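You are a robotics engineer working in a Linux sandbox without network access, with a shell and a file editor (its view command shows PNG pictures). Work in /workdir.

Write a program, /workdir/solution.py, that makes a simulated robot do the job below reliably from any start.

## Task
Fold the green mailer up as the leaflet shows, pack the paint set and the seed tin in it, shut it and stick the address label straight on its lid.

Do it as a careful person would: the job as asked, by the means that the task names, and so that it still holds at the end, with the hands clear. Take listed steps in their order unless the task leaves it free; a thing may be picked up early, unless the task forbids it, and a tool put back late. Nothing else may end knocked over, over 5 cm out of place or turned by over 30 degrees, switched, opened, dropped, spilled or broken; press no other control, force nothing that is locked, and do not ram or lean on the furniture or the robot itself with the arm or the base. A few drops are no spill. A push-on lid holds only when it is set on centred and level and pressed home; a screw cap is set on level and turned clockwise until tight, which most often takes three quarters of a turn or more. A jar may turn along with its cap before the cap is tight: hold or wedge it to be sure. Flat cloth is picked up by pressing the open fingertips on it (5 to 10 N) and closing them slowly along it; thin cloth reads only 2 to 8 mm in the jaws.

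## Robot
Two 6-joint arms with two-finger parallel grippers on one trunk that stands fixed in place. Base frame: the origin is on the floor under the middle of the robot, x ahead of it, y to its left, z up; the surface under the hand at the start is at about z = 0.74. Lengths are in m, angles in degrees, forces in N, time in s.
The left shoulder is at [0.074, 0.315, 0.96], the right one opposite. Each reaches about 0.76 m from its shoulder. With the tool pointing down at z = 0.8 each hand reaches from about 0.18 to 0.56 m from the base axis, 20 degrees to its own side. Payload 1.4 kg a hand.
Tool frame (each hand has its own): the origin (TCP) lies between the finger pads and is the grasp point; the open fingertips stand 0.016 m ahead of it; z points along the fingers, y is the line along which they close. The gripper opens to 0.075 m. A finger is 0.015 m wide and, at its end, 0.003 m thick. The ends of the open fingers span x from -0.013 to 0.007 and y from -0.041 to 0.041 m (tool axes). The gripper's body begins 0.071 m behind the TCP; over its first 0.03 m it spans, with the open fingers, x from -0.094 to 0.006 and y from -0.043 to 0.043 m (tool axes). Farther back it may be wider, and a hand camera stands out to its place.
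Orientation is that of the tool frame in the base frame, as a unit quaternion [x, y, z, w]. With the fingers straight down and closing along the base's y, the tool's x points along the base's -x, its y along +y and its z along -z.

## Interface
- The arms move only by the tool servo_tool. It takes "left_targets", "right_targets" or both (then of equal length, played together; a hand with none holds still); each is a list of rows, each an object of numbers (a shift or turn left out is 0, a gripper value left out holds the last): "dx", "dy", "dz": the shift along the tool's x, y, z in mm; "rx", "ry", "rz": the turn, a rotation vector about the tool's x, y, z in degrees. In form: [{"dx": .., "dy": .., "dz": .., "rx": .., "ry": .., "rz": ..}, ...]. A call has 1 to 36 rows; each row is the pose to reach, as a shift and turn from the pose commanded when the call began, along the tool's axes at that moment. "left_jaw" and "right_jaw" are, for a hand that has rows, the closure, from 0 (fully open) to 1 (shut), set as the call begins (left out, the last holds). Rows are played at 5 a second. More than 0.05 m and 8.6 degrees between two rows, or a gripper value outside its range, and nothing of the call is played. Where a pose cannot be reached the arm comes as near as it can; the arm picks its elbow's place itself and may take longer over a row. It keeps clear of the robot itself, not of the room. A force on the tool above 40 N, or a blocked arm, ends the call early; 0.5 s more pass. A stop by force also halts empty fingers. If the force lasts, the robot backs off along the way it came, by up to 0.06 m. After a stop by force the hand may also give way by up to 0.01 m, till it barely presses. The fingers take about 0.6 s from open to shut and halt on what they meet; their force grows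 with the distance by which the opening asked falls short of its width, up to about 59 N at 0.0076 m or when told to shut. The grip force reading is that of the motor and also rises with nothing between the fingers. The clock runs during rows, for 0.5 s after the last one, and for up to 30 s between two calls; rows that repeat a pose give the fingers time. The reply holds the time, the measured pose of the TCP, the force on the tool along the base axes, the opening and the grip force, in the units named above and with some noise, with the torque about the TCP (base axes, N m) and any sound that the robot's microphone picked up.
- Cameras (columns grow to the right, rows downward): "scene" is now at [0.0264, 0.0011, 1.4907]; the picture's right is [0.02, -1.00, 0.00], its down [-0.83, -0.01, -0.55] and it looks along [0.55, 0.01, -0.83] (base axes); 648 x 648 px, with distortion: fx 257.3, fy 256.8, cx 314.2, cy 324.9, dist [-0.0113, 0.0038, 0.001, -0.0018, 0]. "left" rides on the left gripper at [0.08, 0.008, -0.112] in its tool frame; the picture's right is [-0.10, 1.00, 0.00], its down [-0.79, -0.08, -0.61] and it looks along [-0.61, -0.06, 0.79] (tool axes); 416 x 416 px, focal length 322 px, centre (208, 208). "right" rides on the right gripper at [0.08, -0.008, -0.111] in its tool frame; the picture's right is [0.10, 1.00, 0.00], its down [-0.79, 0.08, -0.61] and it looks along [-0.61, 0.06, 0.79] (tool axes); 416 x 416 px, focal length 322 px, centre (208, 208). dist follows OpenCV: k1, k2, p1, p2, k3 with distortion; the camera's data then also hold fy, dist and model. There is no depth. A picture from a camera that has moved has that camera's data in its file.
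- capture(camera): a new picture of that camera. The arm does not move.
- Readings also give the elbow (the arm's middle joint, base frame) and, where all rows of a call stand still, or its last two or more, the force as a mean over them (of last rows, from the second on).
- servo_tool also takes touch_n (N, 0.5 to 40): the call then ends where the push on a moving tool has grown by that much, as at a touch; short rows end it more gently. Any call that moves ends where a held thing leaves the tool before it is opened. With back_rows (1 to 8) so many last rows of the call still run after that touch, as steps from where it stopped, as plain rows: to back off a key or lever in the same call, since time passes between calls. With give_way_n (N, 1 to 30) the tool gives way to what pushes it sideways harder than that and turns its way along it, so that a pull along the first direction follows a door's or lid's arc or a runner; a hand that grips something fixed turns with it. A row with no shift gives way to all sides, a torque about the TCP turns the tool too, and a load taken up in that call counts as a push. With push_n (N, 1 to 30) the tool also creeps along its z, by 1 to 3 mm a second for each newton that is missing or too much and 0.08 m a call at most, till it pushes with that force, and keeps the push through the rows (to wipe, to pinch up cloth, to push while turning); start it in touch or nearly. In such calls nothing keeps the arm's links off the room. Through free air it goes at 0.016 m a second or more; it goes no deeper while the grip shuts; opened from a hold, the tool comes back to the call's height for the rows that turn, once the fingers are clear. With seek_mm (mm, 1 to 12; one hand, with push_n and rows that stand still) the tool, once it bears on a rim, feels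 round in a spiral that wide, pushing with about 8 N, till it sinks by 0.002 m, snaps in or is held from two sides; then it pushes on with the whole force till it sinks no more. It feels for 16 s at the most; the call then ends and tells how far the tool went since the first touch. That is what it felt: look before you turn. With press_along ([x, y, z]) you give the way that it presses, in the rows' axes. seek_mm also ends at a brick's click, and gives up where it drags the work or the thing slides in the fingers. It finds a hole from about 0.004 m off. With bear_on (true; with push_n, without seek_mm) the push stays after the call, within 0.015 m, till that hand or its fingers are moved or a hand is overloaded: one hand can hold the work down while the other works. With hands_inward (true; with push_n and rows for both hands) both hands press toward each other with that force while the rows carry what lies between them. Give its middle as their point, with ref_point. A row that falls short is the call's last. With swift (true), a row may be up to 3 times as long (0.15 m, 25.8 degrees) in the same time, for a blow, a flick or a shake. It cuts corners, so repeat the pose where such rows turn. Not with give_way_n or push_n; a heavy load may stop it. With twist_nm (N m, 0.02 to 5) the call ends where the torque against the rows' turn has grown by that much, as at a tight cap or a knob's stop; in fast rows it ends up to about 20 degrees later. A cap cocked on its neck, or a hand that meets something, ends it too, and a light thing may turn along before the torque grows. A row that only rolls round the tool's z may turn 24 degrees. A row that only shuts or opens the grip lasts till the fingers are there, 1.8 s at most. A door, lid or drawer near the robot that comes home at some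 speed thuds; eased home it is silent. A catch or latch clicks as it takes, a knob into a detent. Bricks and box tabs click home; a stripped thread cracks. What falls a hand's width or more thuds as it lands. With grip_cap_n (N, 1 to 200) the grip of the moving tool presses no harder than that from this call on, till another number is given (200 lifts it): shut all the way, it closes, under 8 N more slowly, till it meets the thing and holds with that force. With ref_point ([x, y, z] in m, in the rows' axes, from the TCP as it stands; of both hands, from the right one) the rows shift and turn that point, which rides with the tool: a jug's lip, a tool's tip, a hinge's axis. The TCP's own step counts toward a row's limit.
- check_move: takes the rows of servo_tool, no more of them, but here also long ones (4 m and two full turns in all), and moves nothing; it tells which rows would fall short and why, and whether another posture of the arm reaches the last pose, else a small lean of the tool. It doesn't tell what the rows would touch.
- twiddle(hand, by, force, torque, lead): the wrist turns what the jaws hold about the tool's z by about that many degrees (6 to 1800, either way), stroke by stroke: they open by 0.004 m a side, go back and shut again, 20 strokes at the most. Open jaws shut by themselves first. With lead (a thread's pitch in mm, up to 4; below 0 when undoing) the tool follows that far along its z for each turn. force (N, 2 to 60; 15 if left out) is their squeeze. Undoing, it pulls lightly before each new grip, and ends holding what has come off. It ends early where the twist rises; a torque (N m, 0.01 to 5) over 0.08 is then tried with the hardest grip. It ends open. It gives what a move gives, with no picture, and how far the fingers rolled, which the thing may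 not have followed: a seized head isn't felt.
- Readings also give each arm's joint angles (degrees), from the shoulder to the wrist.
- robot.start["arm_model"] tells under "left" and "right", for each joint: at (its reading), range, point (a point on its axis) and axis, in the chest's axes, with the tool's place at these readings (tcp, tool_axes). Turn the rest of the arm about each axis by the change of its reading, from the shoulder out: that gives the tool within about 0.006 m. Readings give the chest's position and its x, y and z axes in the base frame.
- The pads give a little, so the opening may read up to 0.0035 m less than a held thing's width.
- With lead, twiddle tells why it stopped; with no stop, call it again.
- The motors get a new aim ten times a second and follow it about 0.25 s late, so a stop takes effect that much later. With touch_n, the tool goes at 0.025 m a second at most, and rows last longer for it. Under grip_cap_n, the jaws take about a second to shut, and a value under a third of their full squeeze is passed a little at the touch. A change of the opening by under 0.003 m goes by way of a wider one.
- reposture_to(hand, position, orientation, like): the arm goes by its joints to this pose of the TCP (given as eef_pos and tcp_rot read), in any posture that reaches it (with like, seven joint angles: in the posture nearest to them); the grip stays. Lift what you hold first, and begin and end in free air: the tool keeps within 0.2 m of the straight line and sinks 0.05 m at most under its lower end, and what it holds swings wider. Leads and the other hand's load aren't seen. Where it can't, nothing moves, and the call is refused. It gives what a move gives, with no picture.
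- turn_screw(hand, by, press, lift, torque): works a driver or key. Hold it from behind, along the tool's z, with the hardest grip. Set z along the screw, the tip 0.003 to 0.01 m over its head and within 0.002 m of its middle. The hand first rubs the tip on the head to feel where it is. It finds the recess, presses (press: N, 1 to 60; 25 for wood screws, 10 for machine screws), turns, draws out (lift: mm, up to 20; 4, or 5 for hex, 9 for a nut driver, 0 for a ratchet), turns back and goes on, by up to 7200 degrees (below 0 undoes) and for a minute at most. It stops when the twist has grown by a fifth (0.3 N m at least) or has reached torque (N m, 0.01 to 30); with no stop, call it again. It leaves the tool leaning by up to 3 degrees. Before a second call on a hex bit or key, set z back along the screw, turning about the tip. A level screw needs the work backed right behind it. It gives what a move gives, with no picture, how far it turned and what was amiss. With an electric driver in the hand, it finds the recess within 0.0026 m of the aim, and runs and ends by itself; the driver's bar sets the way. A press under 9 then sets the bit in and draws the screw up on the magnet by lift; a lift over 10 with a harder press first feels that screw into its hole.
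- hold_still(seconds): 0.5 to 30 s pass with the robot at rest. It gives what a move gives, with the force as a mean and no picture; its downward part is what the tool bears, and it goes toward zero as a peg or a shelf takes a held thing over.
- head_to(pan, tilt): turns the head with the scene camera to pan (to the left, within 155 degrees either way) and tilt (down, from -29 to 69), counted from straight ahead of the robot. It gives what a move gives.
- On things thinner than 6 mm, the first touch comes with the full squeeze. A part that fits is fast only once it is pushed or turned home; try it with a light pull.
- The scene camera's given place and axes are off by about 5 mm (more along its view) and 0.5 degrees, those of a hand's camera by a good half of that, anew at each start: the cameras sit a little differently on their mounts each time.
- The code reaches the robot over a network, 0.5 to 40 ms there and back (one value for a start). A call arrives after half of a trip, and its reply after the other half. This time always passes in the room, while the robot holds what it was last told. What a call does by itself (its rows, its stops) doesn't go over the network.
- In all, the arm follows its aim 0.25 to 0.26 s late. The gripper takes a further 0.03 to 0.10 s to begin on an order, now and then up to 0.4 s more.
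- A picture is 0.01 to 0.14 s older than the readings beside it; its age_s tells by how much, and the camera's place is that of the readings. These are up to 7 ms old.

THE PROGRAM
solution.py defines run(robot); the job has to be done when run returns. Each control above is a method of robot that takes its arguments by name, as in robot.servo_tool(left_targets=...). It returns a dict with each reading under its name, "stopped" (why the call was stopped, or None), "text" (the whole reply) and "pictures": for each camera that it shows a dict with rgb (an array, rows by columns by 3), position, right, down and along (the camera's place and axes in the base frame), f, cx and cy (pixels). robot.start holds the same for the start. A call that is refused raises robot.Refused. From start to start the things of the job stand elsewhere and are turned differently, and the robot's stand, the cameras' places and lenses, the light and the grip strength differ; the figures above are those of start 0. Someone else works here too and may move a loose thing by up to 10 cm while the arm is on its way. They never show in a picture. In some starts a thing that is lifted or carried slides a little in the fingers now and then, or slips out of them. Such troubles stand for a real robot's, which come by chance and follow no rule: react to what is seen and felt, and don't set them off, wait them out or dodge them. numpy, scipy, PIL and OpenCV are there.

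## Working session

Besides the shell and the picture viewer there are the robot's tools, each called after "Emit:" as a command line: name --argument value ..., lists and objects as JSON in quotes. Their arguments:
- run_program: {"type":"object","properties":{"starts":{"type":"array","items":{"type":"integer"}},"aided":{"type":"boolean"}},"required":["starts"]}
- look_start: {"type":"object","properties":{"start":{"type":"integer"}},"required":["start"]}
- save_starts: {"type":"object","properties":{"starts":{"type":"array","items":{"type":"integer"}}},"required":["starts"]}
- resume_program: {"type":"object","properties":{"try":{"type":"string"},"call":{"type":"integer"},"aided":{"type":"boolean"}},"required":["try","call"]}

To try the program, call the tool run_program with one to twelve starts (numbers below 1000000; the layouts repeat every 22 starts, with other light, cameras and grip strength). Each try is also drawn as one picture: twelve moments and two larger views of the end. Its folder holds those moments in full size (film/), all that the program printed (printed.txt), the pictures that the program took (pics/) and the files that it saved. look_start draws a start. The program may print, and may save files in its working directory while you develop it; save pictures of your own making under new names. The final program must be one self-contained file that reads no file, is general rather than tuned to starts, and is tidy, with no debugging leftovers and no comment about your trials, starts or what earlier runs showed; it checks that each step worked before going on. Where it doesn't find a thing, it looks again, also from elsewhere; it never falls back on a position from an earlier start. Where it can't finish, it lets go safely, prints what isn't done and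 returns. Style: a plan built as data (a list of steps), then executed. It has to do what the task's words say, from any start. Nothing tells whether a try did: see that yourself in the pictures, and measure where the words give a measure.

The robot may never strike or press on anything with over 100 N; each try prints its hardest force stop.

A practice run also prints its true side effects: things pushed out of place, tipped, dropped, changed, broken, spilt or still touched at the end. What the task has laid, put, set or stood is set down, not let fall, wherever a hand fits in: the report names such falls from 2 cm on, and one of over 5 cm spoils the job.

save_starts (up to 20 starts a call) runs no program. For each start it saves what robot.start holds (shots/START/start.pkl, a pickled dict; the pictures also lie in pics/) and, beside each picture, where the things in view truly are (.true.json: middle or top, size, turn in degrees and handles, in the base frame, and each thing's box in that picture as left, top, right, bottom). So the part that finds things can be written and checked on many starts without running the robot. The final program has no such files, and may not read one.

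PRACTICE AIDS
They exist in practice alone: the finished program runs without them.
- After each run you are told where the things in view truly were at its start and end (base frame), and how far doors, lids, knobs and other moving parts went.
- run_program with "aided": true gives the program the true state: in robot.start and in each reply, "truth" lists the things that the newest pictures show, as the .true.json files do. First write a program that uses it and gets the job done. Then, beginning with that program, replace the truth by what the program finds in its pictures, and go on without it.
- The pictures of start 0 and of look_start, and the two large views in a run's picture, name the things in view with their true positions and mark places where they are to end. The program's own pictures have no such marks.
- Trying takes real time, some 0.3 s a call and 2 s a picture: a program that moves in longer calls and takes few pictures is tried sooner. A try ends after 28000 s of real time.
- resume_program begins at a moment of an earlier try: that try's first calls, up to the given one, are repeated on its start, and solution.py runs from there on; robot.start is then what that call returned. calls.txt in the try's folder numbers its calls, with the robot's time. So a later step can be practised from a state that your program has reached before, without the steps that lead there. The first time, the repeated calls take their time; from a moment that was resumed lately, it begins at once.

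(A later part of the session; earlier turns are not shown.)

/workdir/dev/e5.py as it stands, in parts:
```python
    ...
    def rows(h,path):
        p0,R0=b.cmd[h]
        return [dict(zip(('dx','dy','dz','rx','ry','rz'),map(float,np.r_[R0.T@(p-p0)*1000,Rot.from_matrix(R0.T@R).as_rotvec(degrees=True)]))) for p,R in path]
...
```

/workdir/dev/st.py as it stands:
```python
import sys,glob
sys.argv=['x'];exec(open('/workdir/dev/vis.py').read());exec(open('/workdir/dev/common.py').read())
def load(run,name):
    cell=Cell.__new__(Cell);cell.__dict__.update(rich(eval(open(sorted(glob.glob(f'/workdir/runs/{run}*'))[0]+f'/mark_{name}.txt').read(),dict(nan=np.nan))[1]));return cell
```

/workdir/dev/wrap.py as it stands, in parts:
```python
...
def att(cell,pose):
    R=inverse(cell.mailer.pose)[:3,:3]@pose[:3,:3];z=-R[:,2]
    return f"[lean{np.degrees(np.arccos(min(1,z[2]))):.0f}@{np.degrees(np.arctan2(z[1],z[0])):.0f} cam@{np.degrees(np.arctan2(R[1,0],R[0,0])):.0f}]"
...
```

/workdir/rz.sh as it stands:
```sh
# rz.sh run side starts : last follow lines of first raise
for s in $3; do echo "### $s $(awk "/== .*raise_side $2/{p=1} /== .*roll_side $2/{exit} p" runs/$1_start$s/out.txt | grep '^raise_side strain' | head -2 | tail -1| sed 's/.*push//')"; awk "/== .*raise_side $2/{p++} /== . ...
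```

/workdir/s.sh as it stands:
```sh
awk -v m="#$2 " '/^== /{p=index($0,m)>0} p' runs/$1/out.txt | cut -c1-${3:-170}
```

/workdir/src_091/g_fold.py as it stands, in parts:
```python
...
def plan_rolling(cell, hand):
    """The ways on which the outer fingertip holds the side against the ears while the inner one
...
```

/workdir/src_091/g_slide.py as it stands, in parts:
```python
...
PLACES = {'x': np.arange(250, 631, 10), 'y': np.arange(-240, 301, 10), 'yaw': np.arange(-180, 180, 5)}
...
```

```bash
cd /workdir; cat src/g_fold.py; cat f.sh; cat dev/sq.py
```

```text
# -------------------------------------------------------------------------------------- folding

def press(cell, hand, way):
    """Sets the shut fingertips down on the card and leans on them."""
    cell.travel(hand, above(way.pose, 20), 0)
    cell.move({hand: [Way(way.pose), Way(way.pose, way.force * (0, 0, 1))]}, speed=0.035)


def unpress(cell, hand, height=25):
    cell.move({hand: [cell.aimed(hand), above(cell.aimed(hand), height)]})


def stroke(cell, hand, inward, outward, spots, most=4, dwell=0, held=slice(None)):
    """One hand goes through the touches while the other holds the mailer down at one of the spots.
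    The crease is given `dwell` seconds to set."""
    ways, hold, worst = plan_pair(cell, hand, inward + outward, spots, held=held)
    inward, outward = ways[:len(inward)], ways[len(inward):]
    yield worst
    press(cell, OTHER[hand], hold)
    cell.travel(hand, inward[0].pose, 0)
    gone = cell.follow(hand, inward[1:], most)
    if dwell:
        cell.wait(dwell)
    cell.move({hand: outward if gone > len(inward) - 3 else [Way(way.pose) for way in inward[gone - 1::-1]]}, speed=0.08)
    unpress(cell, OTHER[hand])


def prise(cell, hand, panel, edge, spots, passes):
    """Creases a flat panel by the friction of a fingertip on its cut edge, in passes of (push, angle).
    Once the edge stands a little off the table, the pad gets a better hold and needs less push."""
    way, hold, worst = plan_prise(cell, hand, panel, edge, spots)
    inward = unit(way(0, 1).force)
    yield worst
    press(cell, OTHER[hand], hold)
    cell.travel(hand, way(0, 0, 0, 14, 15).pose, way(0).opening)
    for push, goal in passes:
        cell.move({hand: [way(0, 0, 0, 12, 8), way(0, 0, -3, 12)]}, speed=0.025)
        table = max((cell.pose(hand) - way(0).pose)[2, 3] / MM + 1, 0)
        cell.move({hand: [way(0, 0, -1, 12, table), way(0, 3, -1.5, 0, table), way(0, 3, -3, 0, table)]}, speed=0.025)
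        cell.move({hand: [way(0, 8, -3, 0, table - 1), way(0, push, -1, 0, table - 1)], OTHER[hand]: [hold] * 2})
        too_low = (cell.pose(hand) - way(0).pose)[2, 3] / MM
        too_near = 3.5 * (cell.push(hand) @ inward - push)
        if too_near > -2 * push:
            cell.move({hand: [way(angle, push, min(angle / 12, 1.8), too_near, 1 + too_low)
                              for angle in np.linspace(0, goal, 7)[1:]]})
            cell.wait(2)
        cell.move({hand: [Way(cell.pose(hand)), way(goal - 15, 0, 0, 18, 10), way(goal / 3, 0, 0, 18)],
                   OTHER[hand]: [Way(hold.pose, hold.force * (0, 0, 1))] * 3})
    unpress(cell, OTHER[hand])


def prise_wing(cell, hand):
    s = SIDE[hand]
    yield from prise(cell, hand, hand + ' lid wing', (s * 136, 187), [(-s * 50, 187), (-s * 20, 187)], [(11, 32), (5, 50)])


def under_wing(mailer, hand):
    """Touches that bring the fingertips under the lid's raised wing."""
    s = SIDE[hand]
    return [Touch(mailer, None, (s * 155, 187, 15)), Touch(mailer, None, (s * 150, 187, 4)),
            Touch(mailer.changed({hand + ' lid wing': 50}), None, (s * 100, 187, 3), wedge=(-s, 0))]


def crease_front(cell, hand):
    """Rears the mailer up from its front wall, which then stands high enough for a finger."""
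    s, spot = SIDE[hand], (SIDE[hand] * 58, 187, 0)
    entry = under_wing(cell.mailer, hand)
    up = arc(entry[-1].mailer.changed({'rear': 6, FRONT: 6, BACK: 4, 'lid': 2}),
             {'rear': 72, FRONT: 72, BACK: 8, 'lid': 4}, 'lid', spot, 1)
    ease = arc(up[-1].mailer, {'rear': 38, FRONT: 38, BACK: 0, 'lid': 0}, 'lid', spot)[1:]
    down = arc(ease[-1].mailer, {'rear': 8}, 'lid', spot)[1:] + [Touch(entry[-1].mailer, None, (s * 160, 187, 10))]
    ways, hold, worst = plan_pair(cell, hand, entry + up + ease + down, [(0, -73), (s * 25, -73)], held=slice(-len(down)))
    yield worst
    press(cell, OTHER[hand], hold)
    cell.travel(hand, ways[0].pose, 0)
    cell.move({hand: ways[1:-len(down)]}, speed=0.07)
    unpress(cell, OTHER[hand], 60)
    cell.move({hand: ways[-len(down):]})


def raise_back(cell, hand):
    s, spot = SIDE[hand], (SIDE[hand] * 58, 187, 0)
    entry = under_wing(cell.mailer, hand)
    up = arc(entry[-1].mailer.changed({BACK: 12, 'lid': 5}), {BACK: 100, 'lid': 7}, 'lid', spot, (1.7, 1.2))
    ease = arc(up[-1].mailer, {BACK: 42, 'lid': 0}, 'lid', spot, (1, 0), (s * 58, 187, 12))
    yield from stroke(cell, hand, entry + up, ease + [Touch(ease[-1].mailer, 'lid', (s * 150, 187, 12))],
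                      [(-s * 40, -10), (-s * 20, -10), (-s * 40, -25), (-s * 20, -25)])


def stand_front(cell, hand):
    x, mailer = SIDE[hand] * 15, cell.mailer
    up = arc(mailer, {FRONT: 146}, FRONT, (x, -110, 0), (1, 3), (x, -108, 0))
    ease = arc(up[-2].mailer, {FRONT: 80}, FRONT, (x, -108, 0), (2, 0), (x, -110, 10))
    yield from stroke(cell, hand, [Touch(mailer, FRONT, (x, -122, 10))] + up, ease, [(-x, 22), (-2 * x, 22)], 8, 30)


def stand_back(cell, hand):
    s, mailer, spot = SIDE[hand], cell.mailer, (SIDE[hand] * 45, 170, 0)
    entry = [Touch(mailer, 'lid', (s * x, 170, 14)) for x in (150, 45)]
    up = arc(mailer, {BACK: 137, 'lid': 10}, 'lid', spot, (0.3, 1.5)) + [Touch(mailer.changed({BACK: 142, 'lid': 16}), 'lid', spot, 2)]
    ease = arc(up[-2].mailer, {BACK: 78, 'lid': 2}, 'lid', spot, (1, 0), (s * 45, 170, 12))
    yield from stroke(cell, hand, entry + up, ease + [Touch(ease[-1].mailer, 'lid', (s * 150, 170, 12))],
                      [(-s * 140, 0), (-s * 125, -10), (-s * 175, 0)], dwell=30)


def fold_ear(cell, hand, wall):
    s, mailer, ear = SIDE[hand], cell.mailer, f"{hand} {wall.split()[0]} ear"
    x, y = s * 132, 72 * (1 if wall == BACK else -1)
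    fold = arc(mailer, {ear: 146, wall: 86}, ear, (x, y, 0), 1.1, step=20)
    ease = arc(fold[-1].mailer, {ear: 75}, ear, (x, y, 0), 0, (x, y, 10))
    yield from stroke(cell, hand, [Touch(mailer, ear, (s * 150, y * 1.1, 12)), Touch(mailer, ear, (x, y, 10))] + fold, ease,
                      [(-s * 30, 0), (-s * 45, 0), (-s * 30, -y / 4)], 2.5, 15)


def side_panels(hand):
    return [f'{hand} {name}' for name in ('outer wall', 'wall top', 'inner wall', 'front ear', 'back ear')]


def prise_side(cell, hand):
    s = SIDE[hand]
    yield from prise(cell, hand, hand + ' wall top', (s * 225.6, 0), [(-s * 40, 0), (-s * 20, 0)], [(11, 38), (5, 50)])


def plan_drawing(cell, hand, square, other_ways):
    """The ways on which a finger on each of this side's ears draws the front and back walls upright."""
    s, mailer, ears = SIDE[hand], cell.mailer, (hand + ' front ear', hand + ' back ear')

    def way(state, lean, push):
        frames = state.frames()
        a, b = [apply(frames[ear] @ inverse(PANELS[ear].hinge), np.array([s * 128, y, CARD / 2]) * MM)
                for ear, y in zip(ears, (-110, 110))]
        return Way(shift((a + b) / 2) @ turn('z', mailer['yaw'] + 90 - 90 * s) @ turn('y', lean) @ DOWN @ shift(13 * MM, 0, -7 * MM),
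                   np.array([0, 0, -push]), np.linalg.norm(a - b) / MM - 4)

    options = [[way(mailer, lean, 1.5), way(square, lean, 7)] for lean in (40, 35, 45, 30, 25, 20)]
    return best_ways(cell, hand, options, [mailer, square], other_ways, ears)


def plan_rolling(cell, hand):
    """The ways on which the outer fingertip holds the side against the ears while the inner one
    rolls the inner wall down; the mailer's last state; the strain."""
    s, mailer, names = SIDE[hand], cell.mailer, side_panels(hand)[:3]
    outer, *rest = np.clip([mailer[name] for name in names], (48, 0, 0), (75, 50, 115))
    # the three creases; the outer fingertip's height on the wall, its gap and the opening (mm);
    # the outward lean; the inward and downward push
    stages = [((outer, *rest), 48, 45, 45, 48, 0, 0), ((77, *rest), 48, 6, 44, 48, 1, 0.7),
              ((91, 45, 72), 48, 0, 37, 46, 3.4, 2.7), ((91, 65, 104), 47, 0, 33, 32, 2.4, 4.2),
              ((91, 80, 122), 45, 0, 29, 21, 2, 4.5), ((90, 93, 140), 43, 0, 24, 13, 2, 4),
              ((90, 98, 155), 41, 0, 20, 6, 2, 3), ((90, 98, 158), 34, 0, 23, 2, 1.5, 2),
              ((90, 98, 158), 24, 0, 28, -1, 1, 1.5)]
    states = [mailer.changed({FRONT: 90, BACK: 90, **dict(zip(names, row[0]))}) for row in stages]

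    def way(wall, tilt, height, gap, opening, lean, inward, down):
        tip = shift(apply(wall, (0, height * MM, -CARD / 2 * MM))) @ turn('z', mailer['yaw']) @ shift(s * gap * MM, 0, 0)
        return Way(tip @ turn('y', s * lean) @ shift(-s * opening / 2 * MM, 0, 0) @ turn('z', 90) @ DOWN
                   @ turn('y', -tilt) @ shift(0, 0, -16 * MM), wall[:3, 2] * inward - UP * down, opening)

    options = [[way(state.frames()[names[0]], tilt, *row[1:]) for state, row in zip(states, stages)] for tilt in range(25, 51, 5)]
    return *best_ways(cell, hand, options, states, skip=side_panels(hand)), states[-1]


def squeeze_side(cell, hand, pose):
    """Astride the side, the fingers squeeze it flat and then stroke down it lightly, till its tabs
    click. Rocking makes the pads slide where they would stick."""
    for depth, grip, drag, rock in ((0, 3, 7, 0), (2, 2, 8, 4), (5, 1, 8, 5), (6, 2, 8, 5), (6, 3, 7, 0), (8, 2, 8, 5)):
        cell.move({hand: [Way(above(pose, -depth), -2 * UP)] * 6}, jaws={hand: 0}, grip_cap_n=60)
        cell.set_jaws(hand, 0, 5, grip_cap_n=grip)
        cell.move({hand: [Way(above(pose, -depth - 2) @ turn('y', rock * way), -drag * UP) for way in (0, 1, -1, 1, -1, 0)]})
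        if cell.clicks:
            break
    cell.move({hand: [cell.pose(hand)]})
    cell.set_jaws(hand, 30, grip_cap_n=60)
    unpress(cell, hand, 70)


def astride(cell, hand, pose):
    """From the pose in which the rolling ends, that with the side midway between the fingers."""
    return shift(cell.mailer.pose[:3, 0] * SIDE[hand] * 9 * MM) @ pose


def roll_side(cell, hand):
    """While the far side is still loose, the other hand draws the front and back walls upright."""
    s, other = SIDE[hand], OTHER[hand]
    ways, worst, square = plan_rolling(cell, hand)
    loose = cell.mailer[other + ' inner wall'] < 150
    if loose:
        (spread, drawn), cost = plan_drawing(cell, other, square, ways[-3:])
        yield max(worst, cost)
        cell.travel(other, above(spread.pose, 15), spread.opening)
        cell.move({other: [spread, Way(spread.pose, drawn.force * 0.8)]}, speed=0.025)
    else:
        hold, cost = plan_hold(cell, other, [(-s * 50, 0), (-s * 35, 0)], -10 * UP, [square], ways[-3:])
        yield max(worst, cost)
        press(cell, other, hold)
    cell.clicks = 0
    cell.travel(hand, ways[0].pose, ways[0].opening)
    for way, draw, dwell in zip(ways[1:], (0, 4, 16, 0, 0, 0, 0, 0), (0, 0, 0, 0, 0, 25, 0, 0)):
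        cell.move({hand: [way]}, jaws={hand: way.opening}, grip_cap_n=20)
        if loose and draw:
            cell.move({other: [drawn] * 3}, jaws={other: drawn.opening - draw}, grip_cap_n=8)
        if dwell:
            cell.wait(dwell)
    too_high = (cell.pose(hand) - ways[-1].pose)[2, 3] / MM
    squeeze_side(cell, hand, astride(cell, hand, above(cell.pose(hand), -too_high)))
    unpress(cell, other)


def raise_side(cell, hand):
    """Stands the side up against the ears. The fingers then let it back, start anew and wipe over it,
    so near the crease on top of the outer wall that this one breaks before the next one gives."""
    s, mailer = SIDE[hand], cell.mailer
    names = outer, top, inner = side_panels(hand)[:3]
    more = np.clip(mailer[inner] - 18, 0, 18)
    lifted = mailer.changed({top: 4, inner: 28 + more})
    entry = [Touch(mailer, None, (s * 243, 0, 20)), Touch(mailer, None, (s * 237, 0, 4)),
             Touch(lifted.changed({outer: 4}), None, (s * 210, 0, 5), wedge=(-s, 0))]
    up = arc(lifted.changed({outer: 14}), {outer: 86}, inner, (s * 192, 0, 0), 1.5, (s * 180, 0, 0), 20)
    anew = [Touch(lifted.changed({outer: 38}), inner, (s * x, 0, 3)) for x in (180, 170)]
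    anew += arc(lifted.changed({outer: 56}), {outer: 88}, inner, (s * 170, 0, 0), (0.6, 1.5), (s * 172, 0, 0), 20)
    over = [Touch(mailer.changed(dict(zip(names, np.add(angles, (0, 0, more))))), inner, (s * x, 0, 0), push)
            for *angles, x, push in ((93, 9, 40, 174, 4), (95, 16, 54, 177, 6), (96, 30, 72, 181, 6), (96, 48, 90, 185, 4))]
    ease = arc(over[-1].mailer, {outer: 50, top: 32, inner: 55}, inner, over[-1].spot, 0, (s * 178, 0, 18), 20)
    yield from stroke(cell, hand, entry + up + anew + over, ease, [(-s * 30, 0), (-s * 10, 0)], 8, 8)


def seat_side(cell, hand):
    """Presses on top of the folded side to set its tabs home. If they have not clicked, it is squeezed anew."""
    way, worst = plan_ridge(cell, hand, [cell.mailer])
    yield worst
    press(cell, hand, way)
    cell.wait(3)
    unpress(cell, hand)
    if cell.clicks:
        cell.locked.update(side_panels(hand))
        cell.mailer.update(zip(side_panels(hand), (90, 90, 180, 90, 90)))
    else:
        pose = astride(cell, hand, plan_rolling(cell, hand)[0][-1].pose)
        cell.travel(hand, above(pose, 60), 34)
        cell.move({hand: [pose]})
        squeeze_side(cell, hand, pose)
r=$1; shift; while [ -n "$1" ]; do echo "### $1 $2"; sh s.sh ${r}_start$1 $2 ${W:-200} | sed 's/^[0-9]* #[0-9]* *//;s/\.follow //' | grep -v 'unpress [rl].*w0 *$\|^=='; shift; shift; done
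import sys,re,glob
for d in sorted(sum([glob.glob(f'/workdir/runs/{r}*') for r in sys.argv[1:]],[])):
    t={'L':0,'R':0};i=dict(t);row=None
    for l in open(d+'/out.txt'):
        if l.startswith('  seen'): continue
        for h,k,v in re.findall(r'\b([LR])([ti])=(-?\d+)',l): (t if k=='t' else i)[h]=int(v)
        if l.startswith('=='):
            if row and len(row)>1: print(*row)
            w=l.split();row=[d.split('start')[1]+w[3][:4]+w[4][0].upper()+f' {t[w[4][0].upper()]}/{i[w[4][0].upper()]}:'] if w[3] in('roll_side','seat_side') else None
            if row: H=w[4][0].upper()
        elif row:
            if 'click' in l: row.append('CLICK')
            m=re.search(r'\.squeeze_side .\[(-?\d+),(-?\d+),(-?\d+)\] e\S+ F\[\S+,(\S+)\] w([\d.]+)',l)
            if m and len(row)<9: row.append(f'z{m[3]}F{float(m[4]):.0f}w{m[5]}t{t[H]}')
            if '.wait' in l and 'roll' in row[0]: row.append(f'{t[H]}/{i[H]}')
```

```bash
cd /workdir; python3 dev/sq.py 091 | cut -c1-200; W=130 sh f.sh 091 11 708
```

```text
0rollL 19/44: 34/135 z48F-15w23t31 z45F-18w28t31 z48F-13w22t31 z42F-15w29t33 z44F-11w22t33 z38F-14w30t35 z41F-8w20t40
0seatL 26/98: CLICK
1rollL 35/56: 84/155 z28F-4w8t68 z26F-11w10t73 z28F-7w8t73 CLICK z19F-6w10t80 z21F-2w9t80
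1rollR 21/42: 90/143 z33F-6w9t68 CLICK z29F-9w10t81 z29F0w10t81
10rollL 33/54: 99/156 z29F-3w8t75 CLICK z26F-8w9t81 z30F-2w9t81
10rollR 24/46: 99/150 z31F-6w8t73 CLICK z29F-11w10t80 z31F-1w10t80
11rollL 12/37: 39/148 z36F-8w9t53 z35F-12w22t46 z35F-8w8t55 z13F-4w15t52 z12F1w9t57 z11F-8w9t59 z12F-1w9t59
11rollL 34/107: 46/161 z23F-0w8t56 z20F-6w9t60 z22F-0w8t60 z16F-4w9t60 z17F1w8t60 z12F-4w9t60 z14F2w8t60
11rollL 35/108: 48/161 z24F-1w8t57 z22F-6w9t60 z24F-1w8t60 z17F-5w9t60 z18F-0w8t60 z12F-5w9t60 z14F2w8t60
12rollL 34/57: 98/157 z29F-3w8t71 CLICK z25F-8w9t81 z27F-1w9t81
12rollR 32/57: 99/156 z30F-4w9t69 CLICK z25F-7w10t82 z26F-0w10t82
16rollL 34/59: 92/156 z30F-4w8t70 CLICK z26F-10w10t81 z29F-0w10t81
16rollR 54/61: 97/155 z29F-4w9t69 CLICK z25F-8w10t81 z27F-1w9t81
19rollL 34/57: 51/152 z30F-5w9t55 z25F-8w13t52 z27F-4w8t57 z15F-6w10t59 z17F-1w8t59 z11F-6w9t59 z14F1w9t59
19rollL 36/109: 56/162 z24F-0w8t58 z20F-5w9t61 z23F-1w8t61 z15F-4w9t61 z17F1w8t61 z10F-4w10t61 z13F3w8t61
19rollL 36/109: 53/162 z23F-1w8t58 z19F-6w9t61 z22F-2w8t61 z15F-4w9t61 z17F-0w9t61 z12F-5w10t61 z15F1w9t61
21rollL 33/56: 89/156 z30F-3w9t70 CLICK z25F-7w10t81 z27F-1w10t81
21rollR 48/71: 96/157 z31F-5w9t70 CLICK z24F-7w10t81 z26F-0w10t81
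4rollL 34/58: 98/152 z30F-4w8t72 CLICK z23F-6w9t82 z26F-1w9t82
4rollR 41/62: 99/147 z32F-4w8t69 CLICK z29F-10w10t80 z30F-0w10t80
7rollL 17/39: 88/154 z30F-2w9t70 CLICK z26F-7w10t80 z28F0w10t80
7rollR 42/65: 92/156 z29F-3w9t70 CLICK z25F-8w10t81 z27F-1w10t81
### 11 708
  strain 0.4 
.roll_side r[79,2,69] e[1,-2,-1] F[0.0,-0.0,-5.8] w75 F=70 Rbe=89 Ri=25
.roll_side l[-99,-3,62] e[-1,-1,-3] F[1.2,0.1,-0.5] w44 Lfe=107 Lbe=103 Lo=96
.roll_side l[-75,-3,66] e[6,-2,2] F[1.5,-0.8,-2.6] w37 Lfe=124 Lbe=111 Lo=99 Lt=24 Li=63 Rfe=87
.roll_side r[76,1,64] e[-2,2,5] F[0.2,-0.3,-8.8] w47 y=-44 Lfe=129 Lbe=124 Lo=98 Li=66 Rfe=89 Rbe=94
.roll_side l[-75,-2,63] e[6,-1,4] F[2.3,0.5,-5.6] w33 Lfe=118 Lbe=136 Lo=96 Lt=42 Li=90 Rfe=85
.roll_side r[81,-3,53] e[2,-3,-6] F[0.3,-0.2,-6.5] w17 y=-47 Lfe=96 Lbe=104 Lo=91 Lt=51 Li=98 Lw=21
.roll_side l[-76,-1,57] e[5,0,4] F[2.5,1.0,-6.5] w28 Lbe=97 Li=124
   stop 1230.7 stopped in row 2 (left hand): the held thing left the tool; the commanded pose is now the  ['perform', 'roll_side']
   stop 1231.6 stopped in row 2 (left hand): the held thing left the tool; the commanded pose is now the  ['perform', 'roll_side']
   stop 1235.7 stopped in row 1 (left hand): the held thing left the tool; the commanded pose is now the  ['perform', 'roll_side']
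.roll_side l[-73,0,55] e[10,2,7] F[1.4,0.7,-5.9] w24 x=380 y=-54 Lfe=89 Lbe=89 Lo=88 Lt=47 Li=137 Lw=19 Rfe=81 Rbe=81
   stop 1239.5 stopped in row 2 (left hand): the held thing left the tool; the commanded pose is now the  ['perform', 'roll_side']
.roll_side l[-71,3,56] e[14,4,11] F[0.4,0.6,-5.0] w19 y=-57 B=83 Lt=42 Li=144
.wait l[-70,1,52] e[15,3,7] F[-0.0,-0.7,-3.2] w20 r[83,2,53] e[5,2,-6] F[-0.9,-0.6,-6.4] w16 F=76 Lt=39 Li=148 Rfe=79 R
.roll_side l[-69,3,49] e[14,4,12] F[0.7,2.3,-5.9] w23 
.roll_side l[-65,3,38] e[15,4,12] F[0.1,2.7,-5.6] w31 Li=149
.squeeze_side l[-76,5,36] e[-2,2,9] F[1.5,3.5,-8.3] w9 Lo=90 Lt=53 Li=178 Rfe=77
.squeeze_side l[-71,5,35] e[3,3,10] F[0.4,2.9,-12.3] w22 x=382 F=78 B=84 Lt=46 Li=158 Rfe=74 Rbe=75
.squeeze_side l[-77,7,35] e[-3,4,10] F[1.4,3.0,-7.8] w8 y=-54 Lt=55 Li=179 Rfe=72 Rbe=73
.squeeze_side l[-79,-5,13] e[-5,-8,-10] F[-0.9,-1.8,-4.4] w15 x=380 y=-50 F=80 B=88 Lt=52 Li=174 Rfe=63 Rbe=62
.squeeze_side l[-81,-5,12] e[-7,-8,-9] F[-0.2,-0.6,0.8] w9 Lt=57 Li=179
.squeeze_side l[-84,-9,11] e[-10,-12,-9] F[0.2,1.2,-7.8] w9 x=377 y=-47 Lt=59 Rfe=60 Rbe=60
.squeeze_side l[-84,-8,12] e[-10,-11,-9] F[0.4,1.0,-1.0] w9 
.squeeze_side l[-85,-11,10] e[-11,-13,-8] F[0.5,2.4,-9.3] w8 x=375 y=-45
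.squeeze_side l[-85,-9,12] e[-11,-12,-9] F[0.5,1.6,-1.4] w8 
.squeeze_side l[-85,-11,10] e[-11,-13,-9] F[0.6,2.7,-8.2] w8 
.squeeze_side l[-85,-9,11] e[-11,-12,-7] F[0.8,2.8,-2.9] w8 
.squeeze_side l[-86,-10,10] e[-12,-12,-7] F[0.6,3.2,-9.8] w8 
.squeeze_side l[-87,-8,12] e[-1,2,1] F[0.4,0.1,-0.1] w8 
.unpress l[-82,-12,80] e[4,-2,0] F[-0.7,1.0,0.2] w31 x=373 y=-41 tilt=7 Lo=88 Lt=43 Li=135 Lw=14 Rbe=59 Ro=7
.unpress r[80,-4,78] e[1,-3,-6] F[0.6,0.4,2.2] w17 tilt=0 Lo=67 Lt=34 Li=107 Lw=19 Rfe=69 Rbe=69 Ro=1
  seen F=80 B=83 Lfe=98 Lt=80 Li=107 Lw=17 Rfe=69 Rbe=67 | Lfe+9 Lt+46
  seen x=373 Lfe=93 Lbe=47 Lt=32 Li=81 Ri=23 | Li-26
  FAILED
```

```bash
cd /workdir; for a in "19 702" "0 783" ; do W=125 sh f.sh 091 $a | grep -v 'stop ' | head -15; done; grep -n '== .*roll_side left' runs/091_start{7,10,1}/out.txt
```

```text
### 19 702
  strain 0.3 
.roll_side r[79,2,69] e[0,-1,-1] F[0.4,-0.1,-5.4] w75 F=68 Rbe=87
.roll_side l[-94,-2,66] e[4,0,1] F[-1.8,-2.4,0.9] w44 Lfe=91 Lbe=90 Lo=89 Lt=38 Li=62
.roll_side l[-78,-6,61] e[4,-4,-2] F[1.3,-1.3,-1.9] w38 Lfe=115 Lbe=111 Lo=98 Lt=45 Li=74
.roll_side r[77,2,66] e[-1,2,7] F[-0.6,-0.2,-9.4] w56 F=75 Lfe=118 Lo=96 Lt=48 Li=78 Rfe=88 Rbe=91
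.roll_side l[-77,-7,58] e[3,-5,0] F[3.4,1.8,-5.8] w34 y=-15 Lfe=98 Lbe=102 Lo=92 Lt=63 Li=104
.roll_side r[80,1,55] e[2,0,-4] F[-0.1,0.0,-6.7] w19 Lfe=96 Lbe=90 Lo=90 Lt=67 Li=112 Rfe=86 Rbe=89
.roll_side l[-73,-6,52] e[8,-4,-1] F[-0.2,-0.2,-3.2] w29 x=400 y=-21 Lt=61 Li=126 Rfe=83 Rbe=84
.roll_side l[-74,-5,48] e[10,-4,-1] F[-0.3,-0.4,-2.1] w24 y=-23 Lfe=89 Lo=88 Lt=56 Li=146 Rbe=83
.roll_side l[-74,-4,47] e[11,-3,3] F[0.9,1.5,-4.5] w21 Lt=51 Li=152
.wait l[-74,-4,47] e[11,-3,3] F[0.8,1.4,-4.3] w21 r[83,1,54] e[4,1,-5] F[-1.0,-0.2,-6.4] w15 F=78 Rfe=82 Rbe=81
.roll_side l[-73,-4,40] e[11,-3,3] F[0.4,1.6,-3.4] w23 Li=155
.roll_side l[-70,-2,30] e[10,-1,4] F[-0.3,1.3,-3.2] w28 B=85
.squeeze_side l[-81,-1,30] e[-2,2,4] F[0.8,1.2,-5.0] w9 Lo=90 Lt=55 Li=179 Rfe=80 Rbe=79
### 0 783
  strain 1.1 
.roll_side r[79,2,68] e[2,-2,-2] F[-0.2,0.0,-6.0] w75 Rbe=92 Ri=22
.roll_side l[-99,-4,60] e[-2,-3,-5] F[1.1,-0.0,0.2] w44 Lfe=117 Lbe=108 Lo=98 Lt=22 Li=48
.roll_side l[-80,-5,60] e[2,-4,-4] F[2.9,-0.2,-2.7] w38 y=13 Lfe=145 Lbe=130 Lo=104 Lt=29 Li=54 Rfe=96 Rbe=101
.roll_side r[75,1,64] e[-2,1,5] F[-0.1,-0.0,-9.0] w54 y=11 F=73 B=70 Lfe=151 Lbe=141 Rfe=101 Rbe=105
.roll_side l[-75,-4,64] e[6,-2,6] F[5.1,4.9,-9.1] w34 y=7 F=76 B=71 Lo=102 Lt=41 Li=67 Rfe=103 Rbe=86
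.roll_side r[81,5,52] e[4,6,-8] F[0.9,-1.7,-5.1] w17 F=87 Lfe=100 Lbe=97 Lo=91 Lt=47 Li=94 Rfe=97
.roll_side l[-68,-1,60] e[13,1,8] F[1.2,1.9,-6.3] w28 Lfe=90 Lt=48 Li=116
.roll_side l[-68,2,59] e[15,3,11] F[1.6,3.7,-8.3] w24 x=395 Lbe=94 Lt=41 Li=128 Rfe=84 Rbe=83
.roll_side l[-69,2,58] e[16,4,14] F[2.7,7.2,-11.0] w21 Lt=37 Li=135
.wait l[-69,3,58] e[16,5,14] F[2.6,6.5,-10.4] w20 r[83,6,50] e[6,6,-9] F[-0.2,-1.5,-5.2] w16 Lt=34
.roll_side l[-67,5,52] e[16,7,15] F[1.8,6.3,-9.5] w25 Lt=31 Li=138
.roll_side l[-65,11,48] e[16,12,22] F[2.0,7.7,-11.5] w30 x=398 Lbe=92
.squeeze_side l[-69,18,48] e[5,8,20] F[3.1,11.8,-14.9] w23 x=403 yaw=-97 Li=145 Rfe=82 Rt=4
runs/091_start7/out.txt:281:== 1318s #813 roll_side left 
runs/091_start10/out.txt:255:== 1274s #742 roll_side left 
runs/091_start1/out.txt:302:== 1438s #847 roll_side left 
```

```bash
cd /workdir; for a in "7 813" "10 742" "1 847"; do W=110 sh f.sh 091 $a | grep -v 'stop \|_side r' | head -9; done; W=110 sh f.sh 091 19 823 | grep -v 'stop \|_side r' | head -9; python3 dev/sq.py 087 | cut -c1-28 | paste -sd' '; cat > tmp/t3.py <<'E'
exec(open('/workdir/dev/st.py').read())
import re
for s in (0,1,4,7,10,11,12,16,19,21):
    T=open(f'runs/091_start{s}/out.txt').read()
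    n=re.search(r'#(\d+) roll_side left',T)[1]
    cell=load(f'091_start{s}/',n);W=plan_rolling(cell,'left')[0]
    print(s,[round(cell.mailer[k]) for k in PLACES],att(cell,W[6].pose),cell.arms['left'].error[:11].round(1))
E
python3 tmp/t3.py
```

```text
### 7 813
  strain 99.0 -> slide 400 -10 -90 
.tow l[-53,0,5] e[-3,1,0] F[0.3,0.1,-0.3] w0 r[124,-21,8] e[-2,0,4] F[-1.1,0.6,-1.9] w0 x=400 Ri=22
.tow l[-53,0,5] e[-2,0,0] F[0.3,0.0,-6.6] w0 r[126,-21,7] e[-1,0,2] F[-1.1,0.5,-8.1] w0 
.tow l[-31,2,5] e[-1,0,0] F[3.3,0.6,-7.0] w0 r[144,-14,7] e[-2,1,2] F[3.0,0.8,-7.3] w0 y=18 B=64
.tow l[-25,3,5] e[1,0,0] F[3.1,0.3,-6.7] w0 r[148,-16,7] e[-2,2,2] F[3.7,-0.0,-5.9] w0 x=402 y=3 ya
.tow l[-23,0,5] e[3,1,0] F[2.8,-0.4,-6.6] w0 r[149,-11,7] e[-3,1,3] F[3.1,1.5,-6.7] w0 y=-8 yaw=-91
.tow l[-36,2,30] e[-1,2,1] F[0.3,-0.0,-0.4] w0 r[134,-19,32] e[-3,-2,2] F[0.9,-0.5,0.4] w0 
  tow [-50, 0] [126, -21] 7x -> 401 -8 -91
### 10 742
  strain 0.7 
.roll_side l[-97,-2,64] e[0,-1,-1] F[0.9,0.3,-0.7] w44 Lfe=89 Lbe=89 Lo=88 Lt=36 Li=58 Rfe=92
.roll_side l[-78,-5,62] e[4,-4,-2] F[1.2,-0.8,-1.6] w37 Lfe=109 Lbe=108 Lo=96 Lt=44 Li=72
.roll_side l[-78,-7,56] e[2,-6,-2] F[2.4,1.0,-4.2] w31 Lfe=90 Lbe=90 Lo=90 Lt=72 Li=109
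.roll_side l[-80,-8,47] e[1,-7,-6] F[0.2,-0.9,-1.9] w20 Lt=99 Li=150
.roll_side l[-79,-8,45] e[4,-6,-3] F[1.1,0.6,-3.2] w24 Li=144
.roll_side l[-79,-8,44] e[6,-6,0] F[1.5,1.6,-4.3] w23 F=91 Li=150
.wait l[-79,-7,43] e[6,-5,-2] F[1.5,0.8,-3.2] w20 r[79,0,54] e[2,0,-5] F[0.2,-0.5,-6.4] w17 Li=156
### 1 847
  strain 1.4 
.roll_side l[-94,-2,67] e[4,0,2] F[-0.2,-0.2,-0.7] w44 Lbe=89 Lo=88 Lt=38 Li=59
.roll_side l[-78,-5,62] e[4,-3,-1] F[2.0,-0.4,-1.9] w37 Lfe=114 Lbe=110 Lo=97 Lt=44 Li=71 Rfe=87
.roll_side l[-76,-6,58] e[4,-4,0] F[1.5,-0.2,-3.3] w33 y=46 F=84 Lfe=104 Lbe=99 Lo=92 Lt=68 Li=103
.roll_side l[-75,-6,53] e[5,-4,1] F[2.5,2.1,-6.5] w32 Lfe=95 Lt=76 Li=118
.roll_side l[-75,-4,49] e[8,-2,1] F[0.6,-0.1,-4.1] w24 x=383 y=42 F=85 Lfe=91 Lbe=90 Lo=89 Lt=82 Li
.roll_side l[-76,-3,46] e[9,-2,1] F[1.3,1.3,-4.0] w20 Lt=84 Li=155
.wait l[-76,-3,46] e[9,-2,1] F[1.2,1.2,-3.8] w20 r[82,5,53] e[4,5,-6] F[0.5,-1.4,-5.5] w16 B=83 Rfe
### 19 823
  strain 0.6 
.roll_side l[-97,-4,62] e[1,-2,-4] F[-0.5,-0.4,0.7] w45 Lbe=86 Lo=71
.roll_side l[-83,-9,53] e[-1,-8,-10] F[0.7,-1.6,0.9] w37 Lfe=91 Lo=90 Lt=38 Li=113
.roll_side l[-80,-14,48] e[1,-12,-10] F[-0.3,-0.8,-0.6] w33 x=392 yaw=-86 F=82 Lt=44 Li=130 Lw=24 R
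.roll_side l[-81,-15,40] e[0,-14,-13] F[-1.4,-1.8,1.0] w29 y=-12 Lt=48 Li=146
.roll_side l[-82,-15,38] e[1,-14,-10] F[0.2,0.4,-1.1] w27 Lt=50 Li=153 Rbe=75
.roll_side l[-83,-15,35] e[2,-14,-10] F[0.6,0.6,-0.7] w18 Lt=53 Li=166
.wait l[-80,-13,36] e[5,-11,-9] F[0.4,0.2,-0.2] w21 r[91,2,56] e[1,2,-2] F[0.3,-0.6,-7.1] w23 Lt=56
11rollL 16/50: 39/156 z27F-2 11rollL 35/108: 47/163 z24F- 11rollL 34/108: 48/163 z23F1 13rollL 18/50: 53/154 z25F-2 13rollL 35/104: 49/161 z24F- 13rollL 35/106: 51/162 z25F- 14rollL 35/55: 99/150 z28F-3 14rollR 45/65: 98/154 z30F-5 17rollL 30/52: 96/152 z31F-4 17rollR 43/64: 99/158 z27F-2 18rollL 31/54: 99/153 z29F-4 18rollR 35/55: 98/156 z30F-5 2rollL 31/50: 98/148 z31F-5w 2rollR 30/51: 98/148 z32F-6w 20rollL 35/56: 98/156 z31F-4 20rollR 57/73: 98/154 z27F-2 3rollL 31/49: 99/158 z27F-2w 3rollR 39/63: 98/155 z29F-4w 6rollL 21/53: 74/153 z29F-4w 6rollL 44/109: 67/164 z24F-1 6rollL 45/112: 63/162 z23F1w 8rollL 34/54: 99/152 z30F-4w 8rollL 55/116: 78/165 z24F-2 8rollR 56/76: 98/155 z29F-3w 8seatR 69/179: z19F2w8t69 z1 9rollL 33/56: 98/149 z30F-4w 9rollR 43/50: 99/147 z33F-4w 9rollR 55/116: 76/162 z25F-1Traceback (most recent call last):
  File "/workdir/tmp/t3.py", line 6, in <module>
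    cell=load(f'091_start{s}/',n);W=plan_rolling(cell,'left')[0]
  File "<string>", line 4, in load
NotADirectoryError: [Errno 20] Not a directory: '/workdir/runs/091_start0/calls.txt/mark_783.txt'
```

```bash
cd /workdir; grep -n -A6 "stages = \[((outer" src_087/g_fold.py; grep -n "for way, draw" src_087/g_fold.py; sed -i "s/f'091_start{s}\/'/f'091_start{s}'/" tmp/t3.py; sed -i "s/sorted(glob.glob(f'\/workdir\/runs\/{run}\*'))\[0\]/sorted(glob.glob(f'\/workdir\/runs\/{run}*'),key=len)[0]/" dev/st.py; python3 tmp/t3.py | cut -c1-60; n=$(grep -m1 '== .*roll_side left' runs/087_start14/out.txt | sed 's/.*#\([0-9]*\).*/\1/'); W=110 sh f.sh 087 14 $n | grep -v 'stop \|_side r\|tow' | head -10; sh rz.sh 091 left "0 5 7 11 10" 6 | cut -c1-110
```

```text
144:    stages = [((outer, *rest), 48, 45, 45, 48, 0, 0), ((77, *rest), 48, 6, 45, 48, 1.8, 0),
145-              ((91, 45, 72), 48, 0, 40, 44, 3.2, 1.5), ((91, 65, 104), 47, 0, 33, 32, 2.4, 4),
146-              ((91, 80, 122), 46, 0, 28, 22, 2, 4.5), ((90, 93, 140), 45, 0, 23, 13, 2, 4),
147-              ((90, 98, 155), 43, 0, 19, 6, 2, 3), ((90, 98, 158), 34, 0, 23, 2, 1.5, 2),
148-              ((90, 98, 158), 24, 0, 28, -1, 1, 1.5)]
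149-    states = [mailer.changed({FRONT: 90, BACK: 90, **dict(zip(names, row[0]))}) for row in stages]
150-
194:    for way, draw, dwell in zip(ways[1:], (0, 4, 16, 0, 0, 0, 0, 0), (0, 0, 0, 0, 0, 25, 0, 0)):
0 [394, 21, -94] [lean45@-96 cam@-84] [ 0.6 -0.5  0.3  4.6  
1 [379, 50, -91] [lean45@-96 cam@-84] [-0.5 -0.2  0.5  2.2 -
4 [405, 63, -98] [lean45@-96 cam@-84] [ 0.7 -0.5  1.   2.6  
7 [398, 30, -96] [lean45@-96 cam@-84] [ 1.1  0.7 -0.2 -1.7  
10 [389, -25, -85] [lean40@-97 cam@-85] [-0.2  1.7 -0.7  4.6
11 [377, -42, -94] [lean45@-96 cam@-84] [  0.5  -0.2  -0.3  
12 [419, -10, -90] [lean45@-96 cam@-84] [ 0.2 -1.4  0.6  0.9
16 [399, -11, -95] [lean45@-96 cam@-84] [-0.4 -0.3  0.5  0.7
19 [398, -12, -90] [lean45@-96 cam@-84] [-0.1 -0.2  0.5  4.6
21 [400, -11, -90] [lean45@-96 cam@-84] [ 0.1 -0.2 -0.   0.4
### 14 740
  strain 0.5 
.roll_side l[-88,1,77] e[9,2,11] F[-0.0,-0.6,0.4] w44 Lbe=87 Lo=83 Lt=39 Li=59
.roll_side l[-77,-3,66] e[3,-2,1] F[2.9,-0.3,-1.1] w42 Lfe=105 Lbe=102 Lo=93 Lt=48 Li=72
.roll_side l[-77,-4,59] e[4,-3,1] F[2.5,0.4,-4.4] w32 Lt=69 Li=102 Rfe=100 Rbe=95
.roll_side l[-77,-4,54] e[4,-3,0] F[2.0,1.0,-5.5] w28 Lt=86 Li=121
.roll_side l[-78,-4,51] e[6,-3,0] F[1.6,0.8,-4.7] w23 Lt=99 Li=137
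.roll_side l[-79,-3,49] e[7,-1,2] F[1.7,1.1,-4.3] w19 Li=150 Rfe=90 Rbe=87
.wait l[-78,-3,49] e[7,-1,2] F[1.6,1.2,-4.2] w19 r[80,2,54] e[3,2,-5] F[-0.4,-0.4,-6.3] w16 F=91 B=
.roll_side l[-76,-1,41] e[7,1,4] F[1.0,1.0,-3.4] w23 
### 0  [lean50@-180 cam@-90] [lean60@-167 cam@-76] [lean60@-154 cam@-62] [lean40@-144 cam@-47]
l[-118,-1,76] e[-1,-1,-1] F[0.2,-0.4,0.4] Lo=73;l[-96,-1,79] e[-2,-1,-2] F[1.9,0.8,-0.1] Lo=89;l[-88,-2,78] e[
### 5  [lean30@-180 cam@-103] [lean60@-167 cam@-76] [lean40@-162 cam@-74] [lean30@-158 cam@-74]
l[-118,0,75] e[0,0,-2] F[-0.1,-0.9,0.6] Lo=73;l[-98,0,79] e[-3,0,-2] F[1.6,0.5,-0.1] Lo=88;l[-86,0,78] e[-2,0,
### 7  [lean60@-167 cam@-84] [lean60@-167 cam@-76] [lean60@-154 cam@-62] [lean50@-150 cam@-50]
l[-116,0,77] e[1,0,0] F[1.1,-0.2,-0.4] Lo=74;l[-94,0,79] e[0,0,-2] F[1.2,-0.0,-0.3] Lo=90;l[-88,-1,78] e[-4,-1
### 11  [lean50@-180 cam@-90] [lean60@-167 cam@-76] [lean60@-154 cam@-62] [lean50@-150 cam@-50]
l[-117,-1,75] e[0,-1,-2] F[0.4,-0.3,0.1] Lo=72;l[-96,-1,78] e[-1,-1,-3] F[0.7,-0.4,0.0] Lo=88;l[-88,-3,77] e[-
### 10  [lean50@-180 cam@-90] [lean60@-167 cam@-76] [lean60@-154 cam@-62] [lean50@-150 cam@-50]
l[-118,-1,75] e[-1,-1,-2] F[1.7,0.3,0.2] Lo=72;l[-94,-1,78] e[1,-1,-3] F[0.7,-0.0,0.2] Lo=90;l[-88,-3,77] e[-4
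```

```bash
cd /workdir; cat > dev/rz.py <<'E'
import sys,re,glob
run,hand=sys.argv[1:3]
for s in sys.argv[3:]:
    st={};rows=None;H=hand[0].upper()
    for l in open(f'/workdir/runs/{run}_start{s}/out.txt'):
        if l.startswith('  seen'): continue
        st.update(re.findall(r'\b([LR][oti])=(-?\d+)',l))
        if l.startswith('=='): rows=[] if f'raise_side {hand}' in l else None
        elif rows is not None:
            m=re.search(rf'\.(follow|wait) .*?{hand[0]}\[(-?\d+),(-?\d+),(-?\d+)\] e\[(-?\d+),\S+,(-?\d+)\] F\[(\S+),\S+,(\S+)\]',l)
            if m: rows.append(f"{abs(int(m[2]))},{m[4]}({m[5]},{m[6]}) F{abs(float(m[7])):.0f},{float(m[8]):.0f} {st.get(H+'o')}/{st.get(H+'t')}/{int(st.get(H+'i',0))-int(st.get(H+'t',0))}")
            if m and m[1]=='wait': print(s,' | '.join(rows[-6:]))
E
python3 dev/rz.py 091 left 0 5 7 11 10 1 4 12 16 19 21;python3 dev/rz.py 091 right 1 10 12 16 21
```

```text
0 96,79(-2,-2) F2,-0 89/1/26 | 88,78(-4,-4) F6,-4 94/9/29 | 80,74(-5,-7) F6,-7 101/12/33 | 74,70(-9,-7) F6,-10 104/25/35 | 70,67(-12,-2) F6,-14 106/42/31 | 67,67(-9,-2) F3,-12 110/35/30
5 98,79(-3,-2) F2,-0 88/1/23 | 86,78(-2,-4) F4,-3 94/8/26 | 78,74(-3,-7) F5,-5 100/12/32 | 73,72(-7,-6) F4,-8 104/17/35 | 69,69(-10,-2) F5,-9 107/24/33 | 65,68(-6,-3) F2,-7 111/18/31
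5 93,80(0,-1) F0,-0 89/9/22 | 81,79(1,-2) F1,-2 97/12/23 | 76,77(-3,-3) F2,-4 100/16/29 | 69,73(-5,-2) F1,-5 105/21/31 | 65,71(-7,5) F2,-7 108/22/31 | 64,71(-5,5) F2,-6 110/18/31
7 94,79(0,-2) F1,-0 90/1/22 | 88,78(-4,-4) F6,-3 93/8/26 | 80,74(-5,-7) F5,-7 98/19/33 | 74,71(-8,-7) F5,-10 103/25/33 | 70,68(-11,-2) F5,-13 106/38/26 | 65,66(-7,-4) F1,-10 111/30/25
11 96,78(-1,-3) F1,0 88/1/25 | 88,77(-4,-5) F4,-2 94/7/26 | 80,74(-5,-8) F6,-6 100/12/30 | 73,70(-7,-7) F6,-10 104/27/35 | 69,68(-11,-3) F6,-13 107/31/31 | 66,67(-8,-3) F3,-11 110/23/31
10 94,78(1,-3) F1,0 90/1/21 | 88,77(-4,-6) F4,-2 93/6/22 | 81,73(-6,-9) F6,-6 96/15/31 | 73,67(-7,-10) F5,-9 99/41/31 | 66,66(-8,-5) F4,-10 99/60/30 | 66,66(-7,-5) F4,-9 99/60/30
1 96,80(0,-1) F1,0 88/1/21 | 87,80(-2,-3) F4,-3 93/6/24 | 81,77(-5,-5) F5,-6 96/12/28 | 73,74(-7,-5) F5,-10 103/14/30 | 66,65(-8,-6) F2,-9 105/62/30 | 66,65(-8,-6) F2,-9 105/62/30
4 94,78(0,-3) F1,-0 89/1/24 | 86,77(-2,-5) F4,-2 94/7/25 | 79,75(-4,-6) F5,-6 99/11/29 | 74,73(-9,-4) F5,-10 103/13/30 | 68,65(-9,-3) F4,-13 105/60/32 | 67,65(-9,-3) F3,-12 105/60/30
12 96,79(-1,-3) F2,-0 88/1/23 | 86,77(-2,-5) F4,-3 93/9/26 | 82,75(-7,-7) F8,-7 95/18/33 | 71,70(-6,-8) F4,-8 102/41/33 | 65,65(-6,-5) F2,-8 102/60/34 | 64,65(-6,-5) F1,-8 102/60/34
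16 95,78(0,-3) F1,-0 90/1/25 | 88,76(-4,-6) F5,-3 94/8/24 | 79,75(-3,-7) F4,-6 102/10/25 | 75,73(-10,-6) F7,-11 105/18/26 | 66,66(-8,-4) F3,-11 106/62/29 | 66,65(-7,-4) F2,-10 106/62/29
19 95,80(0,-1) F1,-0 90/2/22 | 86,79(-2,-3) F3,-2 94/8/29 | 80,76(-5,-5) F4,-6 98/12/31 | 73,72(-7,-5) F5,-9 104/15/34 | 67,64(-8,-5) F1,-10 106/59/33 | 66,64(-8,-5) F1,-10 106/59/33
21 96,78(-1,-3) F1,-0 89/1/23 | 87,77(-4,-5) F5,-3 94/6/23 | 79,76(-4,-6) F6,-7 100/10/28 | 73,72(-8,-5) F6,-11 105/15/32 | 65,65(-7,-4) F1,-10 107/59/31 | 65,65(-7,-4) F1,-10 107/59/31
1 98,82(1,0) F1,-0 86/1/21 | 88,79(3,-4) F5,-4 90/11/31 | 75,74(-2,-9) F0,-3 90/42/38 | 66,76(0,-4) F0,-2 90/42/38 | 54,80(-4,9) F1,-0 90/42/35 | 54,80(-4,9) F1,-0 90/42/35
10 138,67(0,1) F1,-0 57/1/22 | 117,76(-2,0) F1,0 74/1/22 | 97,80(1,-2) F2,-1 90/1/22 | 93,79(8,-5) F8,-5 90/12/26 | 88,75(11,-8) F10,-10 90/42/27 | 87,75(11,-8) F10,-9 90/44/28
12 96,79(1,-3) F2,0 90/2/24 | 91,77(7,-5) F9,-4 90/16/36 | 74,70(-1,-11) F2,-5 90/48/48 | 68,68(3,-9) F1,-4 90/55/46 | 61,66(2,-2) F1,-3 90/58/45 | 61,66(2,-2) F1,-3 90/58/45
16 120,74(3,-2) F1,-1 68/19/7 | 96,81(0,-1) F2,-1 87/19/7 | 87,78(3,-5) F5,-4 90/34/8 | 84,74(8,-8) F8,-8 90/54/8 | 81,69(16,-10) F12,-13 90/92/8 | 81,69(15,-10) F11,-12 90/92/8
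21 117,77(-1,0) F2,-0 73/1/23 | 95,80(0,-2) F2,-1 90/1/23 | 89,78(5,-4) F6,-5 90/14/35 | 83,73(8,-9) F8,-9 90/50/28 | 81,69(15,-8) F10,-13 90/82/23 | 81,69(15,-8) F10,-13 90/82/23
```

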